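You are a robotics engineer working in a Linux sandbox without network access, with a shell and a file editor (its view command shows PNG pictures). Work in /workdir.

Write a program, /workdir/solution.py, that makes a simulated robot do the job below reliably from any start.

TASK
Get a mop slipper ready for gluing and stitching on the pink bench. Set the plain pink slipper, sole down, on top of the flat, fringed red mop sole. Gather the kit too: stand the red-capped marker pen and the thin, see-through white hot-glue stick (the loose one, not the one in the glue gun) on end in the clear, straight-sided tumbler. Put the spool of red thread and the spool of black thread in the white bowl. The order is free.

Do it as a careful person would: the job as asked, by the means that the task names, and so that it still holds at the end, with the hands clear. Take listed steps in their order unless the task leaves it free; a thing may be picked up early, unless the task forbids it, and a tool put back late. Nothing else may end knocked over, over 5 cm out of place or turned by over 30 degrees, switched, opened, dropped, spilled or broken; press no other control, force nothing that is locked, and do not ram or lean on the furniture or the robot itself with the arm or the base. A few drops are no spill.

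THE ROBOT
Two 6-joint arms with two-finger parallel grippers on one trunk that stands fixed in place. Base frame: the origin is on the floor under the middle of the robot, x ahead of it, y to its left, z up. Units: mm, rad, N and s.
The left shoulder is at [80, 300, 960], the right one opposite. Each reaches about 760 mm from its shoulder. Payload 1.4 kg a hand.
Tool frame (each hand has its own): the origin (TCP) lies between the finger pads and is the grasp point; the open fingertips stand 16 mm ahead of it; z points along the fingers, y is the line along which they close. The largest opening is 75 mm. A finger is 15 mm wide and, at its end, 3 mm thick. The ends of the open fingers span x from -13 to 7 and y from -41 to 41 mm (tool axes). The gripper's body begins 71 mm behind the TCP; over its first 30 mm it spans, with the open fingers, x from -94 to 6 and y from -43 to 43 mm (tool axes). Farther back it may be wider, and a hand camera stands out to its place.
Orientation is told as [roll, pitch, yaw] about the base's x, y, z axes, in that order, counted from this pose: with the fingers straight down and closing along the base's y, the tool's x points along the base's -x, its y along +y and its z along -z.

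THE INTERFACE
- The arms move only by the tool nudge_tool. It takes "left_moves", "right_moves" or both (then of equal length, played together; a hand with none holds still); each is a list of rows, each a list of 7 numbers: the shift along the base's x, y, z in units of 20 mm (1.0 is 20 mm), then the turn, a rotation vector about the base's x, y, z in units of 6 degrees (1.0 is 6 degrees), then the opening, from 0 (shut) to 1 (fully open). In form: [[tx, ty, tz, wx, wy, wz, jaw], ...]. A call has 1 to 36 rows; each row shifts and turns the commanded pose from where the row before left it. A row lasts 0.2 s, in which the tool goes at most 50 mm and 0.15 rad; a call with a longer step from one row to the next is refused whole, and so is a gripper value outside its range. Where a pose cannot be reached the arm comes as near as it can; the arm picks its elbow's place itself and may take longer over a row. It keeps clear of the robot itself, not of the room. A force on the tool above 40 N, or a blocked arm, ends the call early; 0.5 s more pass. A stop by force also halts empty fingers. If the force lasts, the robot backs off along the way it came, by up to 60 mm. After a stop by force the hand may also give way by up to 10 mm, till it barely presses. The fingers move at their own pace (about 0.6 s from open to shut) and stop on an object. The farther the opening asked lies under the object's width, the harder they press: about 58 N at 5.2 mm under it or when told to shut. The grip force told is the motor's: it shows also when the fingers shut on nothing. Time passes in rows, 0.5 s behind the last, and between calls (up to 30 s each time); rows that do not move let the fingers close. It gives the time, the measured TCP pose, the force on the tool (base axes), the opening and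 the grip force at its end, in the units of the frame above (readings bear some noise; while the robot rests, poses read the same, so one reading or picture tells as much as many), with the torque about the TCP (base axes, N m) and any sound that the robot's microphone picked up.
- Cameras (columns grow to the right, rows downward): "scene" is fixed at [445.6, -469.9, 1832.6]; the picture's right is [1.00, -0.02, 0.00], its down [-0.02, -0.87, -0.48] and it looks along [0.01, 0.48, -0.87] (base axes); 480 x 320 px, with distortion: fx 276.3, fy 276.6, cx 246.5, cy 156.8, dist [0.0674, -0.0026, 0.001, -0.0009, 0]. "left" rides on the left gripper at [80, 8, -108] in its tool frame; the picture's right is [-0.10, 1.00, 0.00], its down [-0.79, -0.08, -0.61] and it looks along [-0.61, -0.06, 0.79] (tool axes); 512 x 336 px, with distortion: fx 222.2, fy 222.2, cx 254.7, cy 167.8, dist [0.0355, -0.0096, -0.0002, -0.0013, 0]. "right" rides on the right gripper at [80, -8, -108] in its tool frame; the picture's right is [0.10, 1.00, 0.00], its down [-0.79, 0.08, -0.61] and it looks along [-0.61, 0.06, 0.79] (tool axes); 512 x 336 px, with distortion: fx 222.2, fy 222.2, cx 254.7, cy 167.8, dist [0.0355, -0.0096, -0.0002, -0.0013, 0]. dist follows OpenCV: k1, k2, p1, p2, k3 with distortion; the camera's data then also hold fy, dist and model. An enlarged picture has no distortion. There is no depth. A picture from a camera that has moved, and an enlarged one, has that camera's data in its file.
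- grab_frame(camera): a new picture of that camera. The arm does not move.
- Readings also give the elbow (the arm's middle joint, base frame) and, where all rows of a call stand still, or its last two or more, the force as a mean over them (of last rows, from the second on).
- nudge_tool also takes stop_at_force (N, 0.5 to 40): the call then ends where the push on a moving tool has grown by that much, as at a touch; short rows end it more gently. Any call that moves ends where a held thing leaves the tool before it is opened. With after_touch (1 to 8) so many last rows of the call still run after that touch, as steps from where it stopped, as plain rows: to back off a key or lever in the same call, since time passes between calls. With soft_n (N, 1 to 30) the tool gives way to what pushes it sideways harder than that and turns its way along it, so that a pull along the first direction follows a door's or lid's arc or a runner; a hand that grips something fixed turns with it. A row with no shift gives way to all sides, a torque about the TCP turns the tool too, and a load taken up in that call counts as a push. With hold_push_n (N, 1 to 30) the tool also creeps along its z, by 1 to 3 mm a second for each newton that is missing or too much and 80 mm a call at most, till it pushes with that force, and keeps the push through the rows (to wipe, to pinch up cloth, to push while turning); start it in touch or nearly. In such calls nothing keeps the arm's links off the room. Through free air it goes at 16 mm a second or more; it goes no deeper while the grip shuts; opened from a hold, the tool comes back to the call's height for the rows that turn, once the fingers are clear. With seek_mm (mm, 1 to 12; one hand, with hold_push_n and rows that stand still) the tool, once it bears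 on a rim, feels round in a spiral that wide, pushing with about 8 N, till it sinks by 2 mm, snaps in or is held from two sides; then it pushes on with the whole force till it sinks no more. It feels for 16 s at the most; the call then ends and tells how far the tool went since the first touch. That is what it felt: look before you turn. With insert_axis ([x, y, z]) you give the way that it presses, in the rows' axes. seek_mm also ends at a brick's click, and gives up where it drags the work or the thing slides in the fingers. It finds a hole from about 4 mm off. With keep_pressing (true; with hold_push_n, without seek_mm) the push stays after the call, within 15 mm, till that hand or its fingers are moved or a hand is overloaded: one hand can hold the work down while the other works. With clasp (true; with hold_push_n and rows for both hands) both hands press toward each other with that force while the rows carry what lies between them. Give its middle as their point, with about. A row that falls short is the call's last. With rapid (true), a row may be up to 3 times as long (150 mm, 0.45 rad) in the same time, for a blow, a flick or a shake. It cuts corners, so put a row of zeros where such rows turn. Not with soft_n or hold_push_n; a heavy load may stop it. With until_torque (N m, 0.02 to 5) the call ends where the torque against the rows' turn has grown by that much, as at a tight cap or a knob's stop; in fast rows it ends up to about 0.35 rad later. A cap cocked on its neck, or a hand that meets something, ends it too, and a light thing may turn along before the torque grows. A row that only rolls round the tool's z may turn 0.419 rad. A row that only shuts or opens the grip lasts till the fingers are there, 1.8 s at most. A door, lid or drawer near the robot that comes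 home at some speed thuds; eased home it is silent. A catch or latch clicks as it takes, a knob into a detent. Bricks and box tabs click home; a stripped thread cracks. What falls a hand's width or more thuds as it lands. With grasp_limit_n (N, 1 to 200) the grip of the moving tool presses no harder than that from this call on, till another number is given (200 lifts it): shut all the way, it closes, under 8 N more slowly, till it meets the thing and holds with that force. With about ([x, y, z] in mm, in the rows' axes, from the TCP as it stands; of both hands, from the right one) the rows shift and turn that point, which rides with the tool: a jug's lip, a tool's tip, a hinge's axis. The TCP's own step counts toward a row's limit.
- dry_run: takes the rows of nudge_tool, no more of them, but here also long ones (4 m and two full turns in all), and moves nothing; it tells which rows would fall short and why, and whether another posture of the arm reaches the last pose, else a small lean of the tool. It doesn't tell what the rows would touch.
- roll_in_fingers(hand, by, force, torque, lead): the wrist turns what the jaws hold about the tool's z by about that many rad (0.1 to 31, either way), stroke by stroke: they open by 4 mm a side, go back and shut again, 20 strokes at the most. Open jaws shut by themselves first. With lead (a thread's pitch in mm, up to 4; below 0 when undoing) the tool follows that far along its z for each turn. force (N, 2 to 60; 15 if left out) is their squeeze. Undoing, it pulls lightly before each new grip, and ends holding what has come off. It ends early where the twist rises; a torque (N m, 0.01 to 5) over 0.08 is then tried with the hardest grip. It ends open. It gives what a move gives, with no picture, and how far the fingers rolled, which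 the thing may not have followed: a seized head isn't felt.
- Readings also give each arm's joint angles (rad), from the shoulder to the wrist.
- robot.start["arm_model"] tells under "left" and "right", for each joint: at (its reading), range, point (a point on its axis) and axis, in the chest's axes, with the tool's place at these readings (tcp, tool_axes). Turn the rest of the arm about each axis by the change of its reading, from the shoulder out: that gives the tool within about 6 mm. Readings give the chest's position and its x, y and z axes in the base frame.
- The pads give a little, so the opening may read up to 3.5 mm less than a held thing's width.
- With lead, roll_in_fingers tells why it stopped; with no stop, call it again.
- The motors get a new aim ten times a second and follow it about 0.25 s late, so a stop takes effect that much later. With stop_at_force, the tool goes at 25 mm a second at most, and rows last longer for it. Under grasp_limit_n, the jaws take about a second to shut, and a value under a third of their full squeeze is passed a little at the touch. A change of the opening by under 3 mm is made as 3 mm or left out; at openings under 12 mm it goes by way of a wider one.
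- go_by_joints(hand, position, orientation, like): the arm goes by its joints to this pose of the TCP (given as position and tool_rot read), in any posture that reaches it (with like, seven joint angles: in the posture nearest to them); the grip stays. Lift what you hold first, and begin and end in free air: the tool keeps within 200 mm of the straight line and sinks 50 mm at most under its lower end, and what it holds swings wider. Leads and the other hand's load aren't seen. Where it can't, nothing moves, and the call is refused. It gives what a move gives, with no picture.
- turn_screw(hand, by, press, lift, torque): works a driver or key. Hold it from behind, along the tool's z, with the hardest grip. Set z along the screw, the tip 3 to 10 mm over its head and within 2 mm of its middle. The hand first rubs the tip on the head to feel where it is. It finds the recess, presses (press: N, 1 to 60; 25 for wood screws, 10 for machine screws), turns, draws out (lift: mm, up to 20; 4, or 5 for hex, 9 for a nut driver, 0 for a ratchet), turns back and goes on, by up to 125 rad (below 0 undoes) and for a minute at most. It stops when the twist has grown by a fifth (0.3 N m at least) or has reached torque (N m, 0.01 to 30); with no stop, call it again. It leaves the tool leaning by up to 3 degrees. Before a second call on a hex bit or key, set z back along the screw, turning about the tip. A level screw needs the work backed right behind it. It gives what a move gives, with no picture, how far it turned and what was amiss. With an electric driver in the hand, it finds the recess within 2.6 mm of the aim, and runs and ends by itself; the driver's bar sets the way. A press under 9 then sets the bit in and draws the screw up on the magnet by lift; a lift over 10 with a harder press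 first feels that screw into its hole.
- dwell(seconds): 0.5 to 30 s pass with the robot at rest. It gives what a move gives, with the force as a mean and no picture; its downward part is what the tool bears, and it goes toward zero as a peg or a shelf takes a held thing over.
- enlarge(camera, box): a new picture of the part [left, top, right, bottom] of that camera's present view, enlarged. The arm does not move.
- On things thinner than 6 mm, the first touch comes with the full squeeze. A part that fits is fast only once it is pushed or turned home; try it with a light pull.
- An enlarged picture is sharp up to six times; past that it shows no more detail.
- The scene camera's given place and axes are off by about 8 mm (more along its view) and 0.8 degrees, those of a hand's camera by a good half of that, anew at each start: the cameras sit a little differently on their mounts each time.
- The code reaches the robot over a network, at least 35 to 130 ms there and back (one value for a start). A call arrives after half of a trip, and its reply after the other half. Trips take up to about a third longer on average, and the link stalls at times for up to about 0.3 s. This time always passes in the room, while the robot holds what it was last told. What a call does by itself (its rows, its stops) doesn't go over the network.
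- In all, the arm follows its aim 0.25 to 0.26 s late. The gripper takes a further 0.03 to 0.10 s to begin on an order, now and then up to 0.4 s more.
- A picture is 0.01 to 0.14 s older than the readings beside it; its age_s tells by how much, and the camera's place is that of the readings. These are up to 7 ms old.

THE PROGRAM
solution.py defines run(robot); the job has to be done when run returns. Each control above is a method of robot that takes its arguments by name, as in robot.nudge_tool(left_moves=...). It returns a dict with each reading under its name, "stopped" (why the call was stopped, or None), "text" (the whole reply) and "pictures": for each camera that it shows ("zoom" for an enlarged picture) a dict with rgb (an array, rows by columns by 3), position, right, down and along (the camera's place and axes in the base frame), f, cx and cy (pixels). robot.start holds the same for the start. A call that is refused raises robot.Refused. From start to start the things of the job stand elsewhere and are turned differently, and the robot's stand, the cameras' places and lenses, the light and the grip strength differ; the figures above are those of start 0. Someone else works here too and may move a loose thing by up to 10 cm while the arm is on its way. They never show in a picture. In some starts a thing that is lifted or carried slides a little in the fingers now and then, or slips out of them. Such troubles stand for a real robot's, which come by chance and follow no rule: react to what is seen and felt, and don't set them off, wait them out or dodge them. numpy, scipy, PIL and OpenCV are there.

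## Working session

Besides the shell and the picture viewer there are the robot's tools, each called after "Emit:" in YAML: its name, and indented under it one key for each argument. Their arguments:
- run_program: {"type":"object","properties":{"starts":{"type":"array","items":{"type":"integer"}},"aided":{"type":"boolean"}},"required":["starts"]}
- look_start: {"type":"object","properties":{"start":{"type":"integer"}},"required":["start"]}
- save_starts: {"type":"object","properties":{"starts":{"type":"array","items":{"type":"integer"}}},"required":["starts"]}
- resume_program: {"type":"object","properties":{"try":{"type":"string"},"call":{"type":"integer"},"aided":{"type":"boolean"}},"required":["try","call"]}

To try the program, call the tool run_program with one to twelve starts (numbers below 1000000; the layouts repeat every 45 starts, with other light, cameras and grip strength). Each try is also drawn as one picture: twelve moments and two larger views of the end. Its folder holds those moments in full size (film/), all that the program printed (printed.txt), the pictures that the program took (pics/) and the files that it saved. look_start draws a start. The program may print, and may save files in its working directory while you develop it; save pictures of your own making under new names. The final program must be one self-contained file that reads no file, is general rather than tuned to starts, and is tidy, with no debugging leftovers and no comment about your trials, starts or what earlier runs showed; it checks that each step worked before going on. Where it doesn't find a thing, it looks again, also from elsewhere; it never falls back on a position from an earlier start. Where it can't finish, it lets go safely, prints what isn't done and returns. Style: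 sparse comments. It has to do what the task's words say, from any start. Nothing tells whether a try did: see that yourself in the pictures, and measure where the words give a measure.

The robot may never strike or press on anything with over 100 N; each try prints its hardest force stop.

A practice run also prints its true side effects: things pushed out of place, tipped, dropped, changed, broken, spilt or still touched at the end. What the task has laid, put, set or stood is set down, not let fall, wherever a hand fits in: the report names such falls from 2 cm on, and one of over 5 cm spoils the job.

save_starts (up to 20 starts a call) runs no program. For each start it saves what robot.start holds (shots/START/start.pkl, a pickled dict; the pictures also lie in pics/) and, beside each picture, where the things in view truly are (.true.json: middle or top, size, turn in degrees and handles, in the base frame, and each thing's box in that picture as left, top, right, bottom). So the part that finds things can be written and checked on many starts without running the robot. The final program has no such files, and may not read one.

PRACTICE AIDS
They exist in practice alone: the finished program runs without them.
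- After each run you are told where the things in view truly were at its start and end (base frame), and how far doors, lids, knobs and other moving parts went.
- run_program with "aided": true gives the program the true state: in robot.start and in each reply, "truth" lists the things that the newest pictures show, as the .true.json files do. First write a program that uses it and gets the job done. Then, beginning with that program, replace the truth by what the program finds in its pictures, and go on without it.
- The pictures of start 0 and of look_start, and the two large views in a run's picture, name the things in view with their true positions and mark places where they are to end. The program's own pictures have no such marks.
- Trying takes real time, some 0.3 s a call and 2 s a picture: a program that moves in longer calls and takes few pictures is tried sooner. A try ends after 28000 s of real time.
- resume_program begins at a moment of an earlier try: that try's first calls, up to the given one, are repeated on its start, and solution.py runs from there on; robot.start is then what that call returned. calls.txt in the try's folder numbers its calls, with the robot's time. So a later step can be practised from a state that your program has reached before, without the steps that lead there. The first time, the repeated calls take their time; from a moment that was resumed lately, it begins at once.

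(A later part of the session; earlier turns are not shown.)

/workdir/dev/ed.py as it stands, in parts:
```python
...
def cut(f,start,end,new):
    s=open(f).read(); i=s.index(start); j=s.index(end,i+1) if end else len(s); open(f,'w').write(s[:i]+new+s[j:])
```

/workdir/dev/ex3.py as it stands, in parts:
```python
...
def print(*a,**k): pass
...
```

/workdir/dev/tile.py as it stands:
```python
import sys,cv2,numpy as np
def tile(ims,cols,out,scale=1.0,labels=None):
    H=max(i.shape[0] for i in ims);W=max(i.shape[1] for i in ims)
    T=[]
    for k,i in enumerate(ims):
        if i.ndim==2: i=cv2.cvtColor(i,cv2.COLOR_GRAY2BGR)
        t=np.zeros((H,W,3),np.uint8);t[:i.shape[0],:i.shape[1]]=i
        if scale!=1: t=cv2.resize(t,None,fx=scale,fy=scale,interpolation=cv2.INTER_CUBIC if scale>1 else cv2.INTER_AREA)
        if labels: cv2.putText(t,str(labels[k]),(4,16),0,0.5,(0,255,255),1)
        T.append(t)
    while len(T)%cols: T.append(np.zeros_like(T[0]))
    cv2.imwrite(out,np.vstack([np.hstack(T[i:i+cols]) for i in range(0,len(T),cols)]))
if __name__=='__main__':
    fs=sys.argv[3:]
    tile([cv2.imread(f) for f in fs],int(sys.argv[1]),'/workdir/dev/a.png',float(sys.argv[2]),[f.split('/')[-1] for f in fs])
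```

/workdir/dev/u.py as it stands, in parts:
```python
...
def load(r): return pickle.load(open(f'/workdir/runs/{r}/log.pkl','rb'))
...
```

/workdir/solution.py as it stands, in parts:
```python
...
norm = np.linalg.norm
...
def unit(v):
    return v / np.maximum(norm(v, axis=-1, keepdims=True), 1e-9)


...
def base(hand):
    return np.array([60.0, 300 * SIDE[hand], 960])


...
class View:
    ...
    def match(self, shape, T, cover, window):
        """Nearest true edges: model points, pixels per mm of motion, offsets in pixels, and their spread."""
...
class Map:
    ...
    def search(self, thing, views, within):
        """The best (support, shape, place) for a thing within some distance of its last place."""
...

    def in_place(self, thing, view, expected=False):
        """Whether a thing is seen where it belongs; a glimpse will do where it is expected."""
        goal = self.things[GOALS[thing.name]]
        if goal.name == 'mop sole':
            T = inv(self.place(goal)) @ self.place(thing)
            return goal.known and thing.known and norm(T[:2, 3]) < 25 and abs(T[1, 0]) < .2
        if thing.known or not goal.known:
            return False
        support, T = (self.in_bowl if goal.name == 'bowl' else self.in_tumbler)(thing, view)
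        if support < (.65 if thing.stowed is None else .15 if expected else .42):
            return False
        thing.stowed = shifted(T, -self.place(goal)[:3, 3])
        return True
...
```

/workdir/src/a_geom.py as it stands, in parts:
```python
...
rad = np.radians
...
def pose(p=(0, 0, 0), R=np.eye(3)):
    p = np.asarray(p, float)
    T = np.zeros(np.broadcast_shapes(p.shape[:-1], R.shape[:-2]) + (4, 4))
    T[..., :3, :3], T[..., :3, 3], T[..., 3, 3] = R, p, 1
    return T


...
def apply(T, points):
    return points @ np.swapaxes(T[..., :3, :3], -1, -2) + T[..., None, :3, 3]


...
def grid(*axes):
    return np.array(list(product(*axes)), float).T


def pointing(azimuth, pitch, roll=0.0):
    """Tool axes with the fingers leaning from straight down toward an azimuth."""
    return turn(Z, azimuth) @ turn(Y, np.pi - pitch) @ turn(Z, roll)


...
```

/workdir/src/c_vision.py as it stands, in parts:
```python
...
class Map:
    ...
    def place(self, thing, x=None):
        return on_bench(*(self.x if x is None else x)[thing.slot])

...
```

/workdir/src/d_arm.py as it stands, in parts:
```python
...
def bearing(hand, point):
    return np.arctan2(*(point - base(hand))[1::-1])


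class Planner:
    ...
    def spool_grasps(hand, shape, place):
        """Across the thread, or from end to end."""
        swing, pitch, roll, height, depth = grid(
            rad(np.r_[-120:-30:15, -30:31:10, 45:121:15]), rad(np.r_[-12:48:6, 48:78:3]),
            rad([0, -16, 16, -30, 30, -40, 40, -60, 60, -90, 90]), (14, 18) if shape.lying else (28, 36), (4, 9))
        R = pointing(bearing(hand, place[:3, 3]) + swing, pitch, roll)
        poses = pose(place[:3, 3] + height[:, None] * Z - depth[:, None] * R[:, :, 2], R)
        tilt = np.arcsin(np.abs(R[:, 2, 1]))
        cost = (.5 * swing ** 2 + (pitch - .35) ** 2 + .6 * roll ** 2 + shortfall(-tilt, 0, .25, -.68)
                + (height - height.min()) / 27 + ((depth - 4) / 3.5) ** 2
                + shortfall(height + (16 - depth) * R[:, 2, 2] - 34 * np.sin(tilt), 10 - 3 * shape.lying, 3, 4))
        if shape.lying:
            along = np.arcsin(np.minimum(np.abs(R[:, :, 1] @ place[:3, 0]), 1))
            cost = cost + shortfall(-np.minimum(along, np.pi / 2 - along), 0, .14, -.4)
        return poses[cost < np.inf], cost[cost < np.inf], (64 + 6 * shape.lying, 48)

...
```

Emit:
run_program:
  starts: [3038,3040,3042,3044,3046,3048,3050,3052,3054,3056,3058,3060]

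```text
start 3038: the program ran to its end; ended at 374 s after 183 calls; force stops 0; side effects: none; picture: runs/027_start3038/film.png
truly, at the start (base frame, mm): thread spool middle [613.0, -160.0, 821.0], turned 58.0 degrees; white bowl middle [548.0, 10.0, 831.0], turned -2.0 degrees; thread spool middle [543.0, -150.0, 821.0], turned -171.0 degrees; glue stick middle [502.0, -99.0, 803.0], turned -179.0 degrees; tumbler middle [612.0, -294.0, 855.0], turned -101.0 degrees; marker pen middle [486.0, -292.0, 809.0], turned 129.0 degrees; right-foot plain slipper middle [600.0, 161.0, 834.0], turned 0.0 degrees; mop sole middle [625.0, 339.0, 808.0], turned -171.0 degrees; mending drawer middle [670.0, -283.0, 673.0], slid to 0.0 (shut 0.0, open 340.0); craft drawer middle [670.0, 250.0, 673.0], slid to 0.0 (shut 0.0, open 340.0)
truly, at the end (base frame, mm): thread spool middle [563.0, 18.0, 828.0], turned 72.0 degrees; white bowl middle [548.0, 10.0, 831.0], turned -2.0 degrees; thread spool middle [537.0, 3.0, 828.0], turned -155.0 degrees; tumbler middle [612.0, -294.0, 855.0], turned -101.0 degrees; marker pen middle [607.0, -303.0, 877.0], turned 114.0 degrees; right-foot plain slipper middle [624.0, 337.0, 850.0], turned 5.0 degrees; mop sole middle [625.0, 339.0, 808.0], turned -171.0 degrees
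truly, parts that move: mending drawer slides from 0 (shut) to 340 (open) mm: 0 at the start, 0 to 0 on the way, 0 at the end; craft drawer slides from 0 (shut) to 340 (open) mm: 0 at the start, 0 to 0 on the way, 0 at the end; glue gun trigger slides from 0 (shut) to 14 (open) mm: -0 at the start, -0 to -0 on the way, -0 at the end; loaded glue stick slides from 0 (shut) to 80 (open) mm: 0 at the start, 0 to 0 on the way, 0 at the end; glue gun switch slides from 0 (shut) to 12 (open) mm: 0 at the start, 0 to 0 on the way, 0 at the end

start 3040: the program ran to its end; ended at 343 s after 185 calls; force stops 0; side effects: none; picture: runs/027_start3040/film.png
truly, at the start (base frame, mm): thread spool middle [677.0, -303.0, 821.0], turned -167.0 degrees; white bowl middle [638.0, -68.0, 831.0], turned 0.0 degrees; thread spool middle [524.0, -154.0, 821.0], turned 132.0 degrees; glue stick middle [670.0, -238.0, 803.0], turned -8.0 degrees; tumbler middle [632.0, -414.0, 855.0], turned 106.0 degrees; marker pen middle [533.0, -390.0, 809.0], turned 85.0 degrees; right-foot plain slipper middle [658.0, 142.0, 834.0], turned -171.0 degrees; mop sole middle [674.0, 319.0, 808.0], turned 5.0 degrees; mending drawer middle [720.0, -333.0, 673.0], slid to 0.0 (shut 0.0, open 340.0); craft drawer middle [720.0, 200.0, 673.0], slid to 0.0 (shut 0.0, open 340.0)
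truly, at the end (base frame, mm): thread spool middle [633.0, -54.0, 828.0], turned -57.0 degrees; white bowl middle [638.0, -68.0, 831.0], turned 0.0 degrees; thread spool middle [633.0, -71.0, 821.0], turned 106.0 degrees; glue stick middle [633.0, -403.0, 855.0], turned -106.0 degrees; tumbler middle [633.0, -414.0, 855.0], turned 106.0 degrees; marker pen middle [651.0, -413.0, 877.0], turned 15.0 degrees; right-foot plain slipper middle [669.0, 313.0, 850.0], turned -174.0 degrees; mop sole middle [674.0, 319.0, 808.0], turned 5.0 degrees
truly, parts that move: mending drawer slides from 0 (shut) to 340 (open) mm: 0 at the start, 0 to 0 on the way, 0 at the end; craft drawer slides from 0 (shut) to 340 (open) mm: 0 at the start, 0 to 0 on the way, 0 at the end; glue gun trigger slides from 0 (shut) to 14 (open) mm: -0 at the start, -0 to -0 on the way, -0 at the end; glue gun switch slides from 0 (shut) to 12 (open) mm: 0 at the start, 0 to 0 on the way, 0 at the end; loaded glue stick slides from 0 (shut) to 80 (open) mm: 0 at the start, 0 to 0 on the way, 0 at the end

start 3042: the program ran to its end; ended at 309 s after 183 calls; force stops 0; side effects: none; picture: runs/027_start3042/film.png
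truly, at the start (base frame, mm): thread spool middle [712.0, -223.0, 821.0], turned 153.0 degrees; white bowl middle [632.0, -5.0, 831.0], turned 122.0 degrees; thread spool middle [501.0, -55.0, 821.0], turned -78.0 degrees; glue stick middle [578.0, -213.0, 803.0], turned 12.0 degrees; tumbler middle [702.0, -338.0, 855.0], turned -82.0 degrees; marker pen middle [466.0, -171.0, 809.0], turned -94.0 degrees; right-foot plain slipper middle [600.0, 161.0, 834.0], turned 0.0 degrees; mop sole middle [663.0, 348.0, 808.0], turned 3.0 degrees; mending drawer middle [670.0, -283.0, 673.0], slid to 0.0 (shut 0.0, open 340.0); craft drawer middle [670.0, 250.0, 673.0], slid to 0.0 (shut 0.0, open 340.0)
truly, at the end (base frame, mm): thread spool middle [644.0, 0.0, 828.0], turned -159.0 degrees; white bowl middle [632.0, -5.0, 831.0], turned 122.0 degrees; thread spool middle [616.0, -15.0, 828.0], turned -80.0 degrees; glue stick middle [713.0, -334.0, 856.0], turned 35.0 degrees; tumbler middle [702.0, -338.0, 855.0], turned -82.0 degrees; marker pen middle [695.0, -332.0, 877.0], turned -59.0 degrees; right-foot plain slipper middle [660.0, 342.0, 850.0], turned 3.0 degrees; mop sole middle [663.0, 348.0, 808.0], turned 3.0 degrees
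truly, parts that move: mending drawer slides from 0 (shut) to 340 (open) mm: 0 at the start, 0 to 0 on the way, 0 at the end; craft drawer slides from 0 (shut) to 340 (open) mm: 0 at the start, 0 to 0 on the way, 0 at the end; glue gun trigger slides from 0 (shut) to 14 (open) mm: -0 at the start, -0 to -0 on the way, -0 at the end; glue gun switch slides from 0 (shut) to 12 (open) mm: 0 at the start, 0 to 0 on the way, 0 at the end; loaded glue stick slides from 0 (shut) to 80 (open) mm: 0 at the start, 0 to 0 on the way, 0 at the end

start 3044: the program ran to its end; ended at 328 s after 190 calls; force stops 0; side effects: none; picture: runs/027_start3044/film.png
truly, at the start (base frame, mm): thread spool middle [720.0, -106.0, 821.0], turned -162.0 degrees; white bowl middle [563.0, -73.0, 831.0], turned 0.0 degrees; thread spool middle [630.0, -208.0, 821.0], turned 71.0 degrees; glue stick middle [540.0, -210.0, 803.0], turned 90.0 degrees; tumbler middle [705.0, -429.0, 855.0], turned -90.0 degrees; marker pen middle [601.0, -330.0, 809.0], turned 110.0 degrees; right-foot plain slipper middle [617.0, 98.0, 834.0], turned -169.0 degrees; mop sole middle [624.0, 365.0, 808.0], turned 92.0 degrees; mending drawer middle [720.0, -333.0, 673.0], slid to 0.0 (shut 0.0, open 340.0); craft drawer middle [720.0, 200.0, 673.0], slid to 0.0 (shut 0.0, open 340.0)
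truly, at the end (base frame, mm): thread spool middle [583.0, -76.0, 828.0], turned -128.0 degrees; white bowl middle [563.0, -73.0, 831.0], turned 0.0 degrees; thread spool middle [546.0, -82.0, 828.0], turned 87.0 degrees; glue stick middle [695.0, -418.0, 857.0], turned -30.0 degrees; tumbler middle [705.0, -429.0, 855.0], turned -90.0 degrees; marker pen middle [707.0, -439.0, 877.0], turned 25.0 degrees; right-foot plain slipper middle [632.0, 369.0, 850.0], turned -93.0 degrees; mop sole middle [624.0, 365.0, 808.0], turned 92.0 degrees
truly, parts that move: mending drawer slides from 0 (shut) to 340 (open) mm: 0 at the start, 0 to 0 on the way, 0 at the end; craft drawer slides from 0 (shut) to 340 (open) mm: 0 at the start, 0 to 0 on the way, 0 at the end; glue gun trigger slides from 0 (shut) to 14 (open) mm: -0 at the start, -0 to -0 on the way, -0 at the end; glue gun switch slides from 0 (shut) to 12 (open) mm: 0 at the start, 0 to 0 on the way, 0 at the end; loaded glue stick slides from 0 (shut) to 80 (open) mm: 0 at the start, 0 to 0 on the way, 0 at the end

start 3046: the program ran to its end; ended at 332 s after 186 calls; force stops 0; side effects: none; picture: runs/027_start3046/film.png
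truly, at the start (base frame, mm): thread spool middle [666.0, -199.0, 821.0], turned -142.0 degrees; white bowl middle [667.0, -3.0, 831.0], turned 101.0 degrees; thread spool middle [546.0, -74.0, 821.0], turned 156.0 degrees; tumbler middle [662.0, -355.0, 855.0], turned 159.0 degrees; marker pen middle [505.0, -436.0, 809.0], turned -105.0 degrees; right-foot plain slipper middle [608.0, 174.0, 834.0], turned -175.0 degrees; mop sole middle [576.0, 389.0, 808.0], turned 19.0 degrees; mending drawer middle [670.0, -283.0, 673.0], slid to 0.0 (shut 0.0, open 340.0); craft drawer middle [670.0, 250.0, 673.0], slid to 0.0 (shut 0.0, open 340.0)
truly, at the end (base frame, mm): thread spool middle [657.0, -13.0, 828.0], turned -115.0 degrees; white bowl middle [667.0, -3.0, 831.0], turned 101.0 degrees; thread spool middle [672.0, 12.0, 821.0], turned -85.0 degrees; tumbler middle [662.0, -355.0, 855.0], turned 159.0 degrees; marker pen middle [655.0, -348.0, 876.0], turned -5.0 degrees; right-foot plain slipper middle [577.0, 386.0, 850.0], turned -160.0 degrees; mop sole middle [576.0, 389.0, 808.0], turned 19.0 degrees
truly, parts that move: mending drawer slides from 0 (shut) to 340 (open) mm: 0 at the start, 0 to 0 on the way, 0 at the end; craft drawer slides from 0 (shut) to 340 (open) mm: 0 at the start, 0 to 0 on the way, 0 at the end; glue gun trigger slides from 0 (shut) to 14 (open) mm: -0 at the start, -0 to -0 on the way, -0 at the end; loaded glue stick slides from 0 (shut) to 80 (open) mm: 0 at the start, 0 to 0 on the way, 0 at the end; glue gun switch slides from 0 (shut) to 12 (open) mm: 0 at the start, 0 to 0 on the way, 0 at the end

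start 3048: the program ran to its end; ended at 317 s after 181 calls; force stops 0; side effects: none; picture: runs/027_start3048/film.png
truly, at the start (base frame, mm): thread spool middle [542.0, -226.0, 821.0], turned 90.0 degrees; white bowl middle [535.0, -66.0, 831.0], turned -14.0 degrees; thread spool middle [662.0, -94.0, 821.0], turned 22.0 degrees; glue stick middle [496.0, -189.0, 803.0], turned 173.0 degrees; tumbler middle [646.0, -312.0, 855.0], turned -114.0 degrees; marker pen middle [531.0, -414.0, 809.0], turned -161.0 degrees; right-foot plain slipper middle [733.0, 185.0, 834.0], turned -39.0 degrees; mop sole middle [604.0, 412.0, 808.0], turned 178.0 degrees; mending drawer middle [670.0, -283.0, 673.0], slid to 0.0 (shut 0.0, open 340.0); craft drawer middle [670.0, 250.0, 673.0], slid to 0.0 (shut 0.0, open 340.0)
truly, at the end (base frame, mm): thread spool middle [552.0, -59.0, 828.0], turned 139.0 degrees; white bowl middle [535.0, -66.0, 831.0], turned -14.0 degrees; thread spool middle [520.0, -80.0, 828.0], turned 73.0 degrees; tumbler middle [646.0, -312.0, 855.0], turned -114.0 degrees; marker pen middle [653.0, -312.0, 873.0], turned 169.0 degrees; right-foot plain slipper middle [604.0, 421.0, 850.0], turned -1.0 degrees; mop sole middle [604.0, 411.0, 808.0], turned 178.0 degrees
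truly, parts that move: mending drawer slides from 0 (shut) to 340 (open) mm: 0 at the start, 0 to 0 on the way, 0 at the end; craft drawer slides from 0 (shut) to 340 (open) mm: 0 at the start, 0 to 0 on the way, 0 at the end; glue gun trigger slides from 0 (shut) to 14 (open) mm: -0 at the start, -0 to -0 on the way, -0 at the end; glue gun switch slides from 0 (shut) to 12 (open) mm: 0 at the start, 0 to 0 on the way, 0 at the end; loaded glue stick slides from 0 (shut) to 80 (open) mm: 0 at the start, 0 to 0 on the way, 0 at the end

start 3050: the program ran to its end; ended at 342 s after 201 calls; force stops 0; side effects: none; picture: runs/027_start3050/film.png
truly, at the start (base frame, mm): thread spool middle [720.0, -239.0, 821.0], turned 68.0 degrees; white bowl middle [515.0, -29.0, 831.0], turned 100.0 degrees; thread spool middle [655.0, -169.0, 821.0], turned 45.0 degrees; glue stick middle [521.0, -188.0, 803.0], turned -3.0 degrees; tumbler middle [676.0, -335.0, 855.0], turned 103.0 degrees; marker pen middle [535.0, -320.0, 809.0], turned -50.0 degrees; right-foot plain slipper middle [649.0, 158.0, 834.0], turned -12.0 degrees; mop sole middle [586.0, 464.0, 808.0], turned 108.0 degrees; mending drawer middle [670.0, -283.0, 673.0], slid to 0.0 (shut 0.0, open 340.0); craft drawer middle [670.0, 250.0, 673.0], slid to 0.0 (shut 0.0, open 340.0)
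truly, at the end (base frame, mm): thread spool middle [529.0, -20.0, 828.0], turned 124.0 degrees; white bowl middle [515.0, -29.0, 831.0], turned 100.0 degrees; thread spool middle [501.0, -39.0, 828.0], turned 74.0 degrees; tumbler middle [676.0, -335.0, 855.0], turned 103.0 degrees; marker pen middle [678.0, -321.0, 876.0], turned 53.0 degrees; right-foot plain slipper middle [587.0, 464.0, 850.0], turned 106.0 degrees; mop sole middle [586.0, 464.0, 808.0], turned 108.0 degrees
truly, parts that move: mending drawer slides from 0 (shut) to 340 (open) mm: 0 at the start, 0 to 0 on the way, 0 at the end; craft drawer slides from 0 (shut) to 340 (open) mm: 0 at the start, 0 to 0 on the way, 0 at the end; glue gun trigger slides from 0 (shut) to 14 (open) mm: -0 at the start, -0 to -0 on the way, -0 at the end; loaded glue stick slides from 0 (shut) to 80 (open) mm: 0 at the start, 0 to 0 on the way, 0 at the end; glue gun switch slides from 0 (shut) to 12 (open) mm: 0 at the start, 0 to 0 on the way, 0 at the end

start 3052: the program ran to its end; ended at 340 s after 189 calls; force stops 0; side effects: none; picture: runs/027_start3052/film.png
truly, at the start (base frame, mm): thread spool middle [734.0, -131.0, 821.0], turned 59.0 degrees; white bowl middle [610.0, 0.0, 831.0], turned 95.0 degrees; thread spool middle [595.0, -183.0, 821.0], turned -94.0 degrees; glue stick middle [509.0, -162.0, 803.0], turned 112.0 degrees; tumbler middle [628.0, -374.0, 855.0], turned -82.0 degrees; marker pen middle [506.0, -355.0, 809.0], turned -87.0 degrees; right-foot plain slipper middle [600.0, 161.0, 834.0], turned 0.0 degrees; mop sole middle [646.0, 384.0, 808.0], turned 156.0 degrees; mending drawer middle [670.0, -283.0, 673.0], slid to 0.0 (shut 0.0, open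 340.0); craft drawer middle [670.0, 250.0, 673.0], slid to 0.0 (shut 0.0, open 340.0)
truly, at the end (base frame, mm): thread spool middle [624.0, 7.0, 828.0], turned 94.0 degrees; white bowl middle [610.0, 0.0, 831.0], turned 95.0 degrees; thread spool middle [598.0, -10.0, 828.0], turned -79.0 degrees; tumbler middle [628.0, -374.0, 855.0], turned -82.0 degrees; marker pen middle [631.0, -365.0, 877.0], turned 146.0 degrees; right-foot plain slipper middle [640.0, 387.0, 850.0], turned -24.0 degrees; mop sole middle [646.0, 384.0, 808.0], turned 156.0 degrees
truly, parts that move: mending drawer slides from 0 (shut) to 340 (open) mm: 0 at the start, 0 to 0 on the way, 0 at the end; craft drawer slides from 0 (shut) to 340 (open) mm: 0 at the start, 0 to 0 on the way, 0 at the end; glue gun trigger slides from 0 (shut) to 14 (open) mm: -0 at the start, -0 to -0 on the way, -0 at the end; glue gun switch slides from 0 (shut) to 12 (open) mm: 0 at the start, 0 to 0 on the way, 0 at the end; loaded glue stick slides from 0 (shut) to 80 (open) mm: 0 at the start, 0 to 0 on the way, 0 at the end

start 3054: the program ran to its end; ended at 388 s after 198 calls; force stops 0; side effects: none; picture: runs/027_start3054/film.png
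truly, at the start (base frame, mm): thread spool middle [764.0, -13.0, 821.0], turned -22.0 degrees; white bowl middle [521.0, 82.0, 831.0], turned 87.0 degrees; thread spool middle [542.0, -188.0, 821.0], turned 112.0 degrees; glue stick middle [466.0, -164.0, 803.0], turned 77.0 degrees; tumbler middle [674.0, -95.0, 855.0], turned -120.0 degrees; marker pen middle [523.0, -300.0, 809.0], turned 57.0 degrees; right-foot plain slipper middle [600.0, 261.0, 834.0], turned 0.0 degrees; mop sole middle [583.0, 486.0, 808.0], turned 2.0 degrees; craft drawer middle [670.0, 350.0, 673.0], slid to 0.0 (shut 0.0, open 340.0); mending drawer middle [670.0, -183.0, 673.0], slid to 0.0 (shut 0.0, open 340.0)
truly, at the end (base frame, mm): thread spool middle [796.0, 15.0, 814.0], turned 173.0 degrees; white bowl middle [521.0, 82.0, 831.0], turned 87.0 degrees; thread spool middle [529.0, 101.0, 828.0], turned 139.0 degrees; tumbler middle [674.0, -95.0, 855.0], turned -120.0 degrees; marker pen middle [666.0, -96.0, 876.0], turned -5.0 degrees; right-foot plain slipper middle [585.0, 485.0, 850.0], turned 0.0 degrees; mop sole middle [583.0, 486.0, 808.0], turned 2.0 degrees
truly, parts that move: craft drawer slides from 0 (shut) to 340 (open) mm: 0 at the start, 0 to 0 on the way, 0 at the end; mending drawer slides from 0 (shut) to 340 (open) mm: 0 at the start, 0 to 0 on the way, 0 at the end; glue gun trigger slides from 0 (shut) to 14 (open) mm: -0 at the start, -0 to -0 on the way, -0 at the end; loaded glue stick slides from 0 (shut) to 80 (open) mm: 0 at the start, 0 to 0 on the way, 0 at the end; glue gun switch slides from 0 (shut) to 12 (open) mm: 0 at the start, 0 to 0 on the way, 0 at the end
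Not done: the red spool is not in its place (bowl).

start 3056: the program ran to its end; ended at 342 s after 179 calls; force stops 0; side effects: none; picture: runs/027_start3056/film.png
truly, at the start (base frame, mm): thread spool middle [707.0, -217.0, 821.0], turned -164.0 degrees; white bowl middle [598.0, -18.0, 831.0], turned -21.0 degrees; thread spool middle [511.0, -237.0, 821.0], turned -44.0 degrees; glue stick middle [463.0, -215.0, 803.0], turned -80.0 degrees; tumbler middle [600.0, -207.0, 855.0], turned 22.0 degrees; marker pen middle [502.0, -357.0, 809.0], turned 86.0 degrees; right-foot plain slipper middle [582.0, 149.0, 834.0], turned 1.0 degrees; mop sole middle [630.0, 391.0, 808.0], turned 0.0 degrees; mending drawer middle [670.0, -283.0, 673.0], slid to 0.0 (shut 0.0, open 340.0); craft drawer middle [670.0, 250.0, 673.0], slid to 0.0 (shut 0.0, open 340.0)
truly, at the end (base frame, mm): thread spool middle [585.0, -36.0, 828.0], turned -176.0 degrees; white bowl middle [598.0, -18.0, 831.0], turned -21.0 degrees; thread spool middle [618.0, -8.0, 828.0], turned -25.0 degrees; tumbler middle [600.0, -207.0, 855.0], turned 22.0 degrees; marker pen middle [598.0, -194.0, 877.0], turned -111.0 degrees; right-foot plain slipper middle [628.0, 390.0, 850.0], turned -1.0 degrees; mop sole middle [630.0, 391.0, 808.0], turned 0.0 degrees
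truly, parts that move: mending drawer slides from 0 (shut) to 340 (open) mm: 0 at the start, 0 to 0 on the way, 0 at the end; craft drawer slides from 0 (shut) to 340 (open) mm: 0 at the start, 0 to 0 on the way, 0 at the end; glue gun trigger slides from 0 (shut) to 14 (open) mm: -0 at the start, -0 to -0 on the way, -0 at the end; glue gun switch slides from 0 (shut) to 12 (open) mm: 0 at the start, 0 to 0 on the way, 0 at the end; loaded glue stick slides from 0 (shut) to 80 (open) mm: 0 at the start, 0 to 0 on the way, 0 at the end

start 3058: the program ran to its end; ended at 352 s after 204 calls; force stops 0; side effects: none; picture: runs/027_start3058/film.png
truly, at the start (base frame, mm): thread spool middle [717.0, -204.0, 821.0], turned -179.0 degrees; white bowl middle [645.0, -62.0, 831.0], turned 28.0 degrees; thread spool middle [466.0, -289.0, 821.0], turned -92.0 degrees; glue stick middle [490.0, -210.0, 803.0], turned 90.0 degrees; tumbler middle [715.0, -318.0, 855.0], turned -133.0 degrees; marker pen middle [527.0, -324.0, 809.0], turned 97.0 degrees; right-foot plain slipper middle [591.0, 108.0, 834.0], turned 179.0 degrees; mop sole middle [565.0, 409.0, 808.0], turned 106.0 degrees; mending drawer middle [670.0, -333.0, 673.0], slid to 0.0 (shut 0.0, open 340.0); craft drawer middle [670.0, 200.0, 673.0], slid to 0.0 (shut 0.0, open 340.0)
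truly, at the end (base frame, mm): thread spool middle [667.0, -55.0, 828.0], turned -168.0 degrees; white bowl middle [645.0, -62.0, 831.0], turned 28.0 degrees; thread spool middle [636.0, -65.0, 828.0], turned -72.0 degrees; tumbler middle [715.0, -318.0, 855.0], turned -133.0 degrees; marker pen middle [716.0, -305.0, 877.0], turned 10.0 degrees; right-foot plain slipper middle [560.0, 406.0, 850.0], turned 108.0 degrees; mop sole middle [566.0, 409.0, 808.0], turned 105.0 degrees
truly, parts that move: mending drawer slides from 0 (shut) to 340 (open) mm: 0 at the start, 0 to 0 on the way, 0 at the end; craft drawer slides from 0 (shut) to 340 (open) mm: 0 at the start, 0 to 0 on the way, 0 at the end; glue gun trigger slides from 0 (shut) to 14 (open) mm: -0 at the start, -0 to -0 on the way, -0 at the end; loaded glue stick slides from 0 (shut) to 80 (open) mm: 0 at the start, 0 to 0 on the way, 0 at the end

start 3060: the program ran to its end; ended at 323 s after 181 calls; force stops 0; side effects: none; picture: runs/027_start3060/film.png
truly, at the start (base frame, mm): thread spool middle [632.0, -146.0, 821.0], turned -132.0 degrees; white bowl middle [646.0, 20.0, 831.0], turned -93.0 degrees; thread spool middle [533.0, -158.0, 821.0], turned 48.0 degrees; glue stick middle [495.0, -76.0, 803.0], turned 118.0 degrees; tumbler middle [589.0, -334.0, 855.0], turned -174.0 degrees; marker pen middle [501.0, -317.0, 809.0], turned -83.0 degrees; right-foot plain slipper middle [562.0, 221.0, 834.0], turned -9.0 degrees; mop sole middle [599.0, 494.0, 808.0], turned 83.0 degrees; craft drawer middle [670.0, 300.0, 673.0], slid to 0.0 (shut 0.0, open 340.0); mending drawer middle [670.0, -233.0, 673.0], slid to 0.0 (shut 0.0, open 340.0)
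truly, at the end (base frame, mm): thread spool middle [661.0, 32.0, 824.0], turned -73.0 degrees; white bowl middle [646.0, 20.0, 831.0], turned -93.0 degrees; thread spool middle [626.0, 10.0, 828.0], turned 66.0 degrees; tumbler middle [589.0, -334.0, 855.0], turned -174.0 degrees; marker pen middle [586.0, -322.0, 877.0], turned 50.0 degrees; right-foot plain slipper middle [605.0, 499.0, 850.0], turned 78.0 degrees; mop sole middle [600.0, 496.0, 808.0], turned 83.0 degrees
truly, parts that move: craft drawer slides from 0 (shut) to 340 (open) mm: 0 at the start, 0 to 0 on the way, 0 at the end; mending drawer slides from 0 (shut) to 340 (open) mm: 0 at the start, 0 to 0 on the way, 0 at the end; glue gun trigger slides from 0 (shut) to 14 (open) mm: -0 at the start, -0 to -0 on the way, -0 at the end; loaded glue stick slides from 0 (shut) to 80 (open) mm: 0 at the start, 0 to 0 on the way, 0 at the end; glue gun switch slides from 0 (shut) to 12 (open) mm: 0 at the start, 0 to 0 on the way, 0 at the end
```

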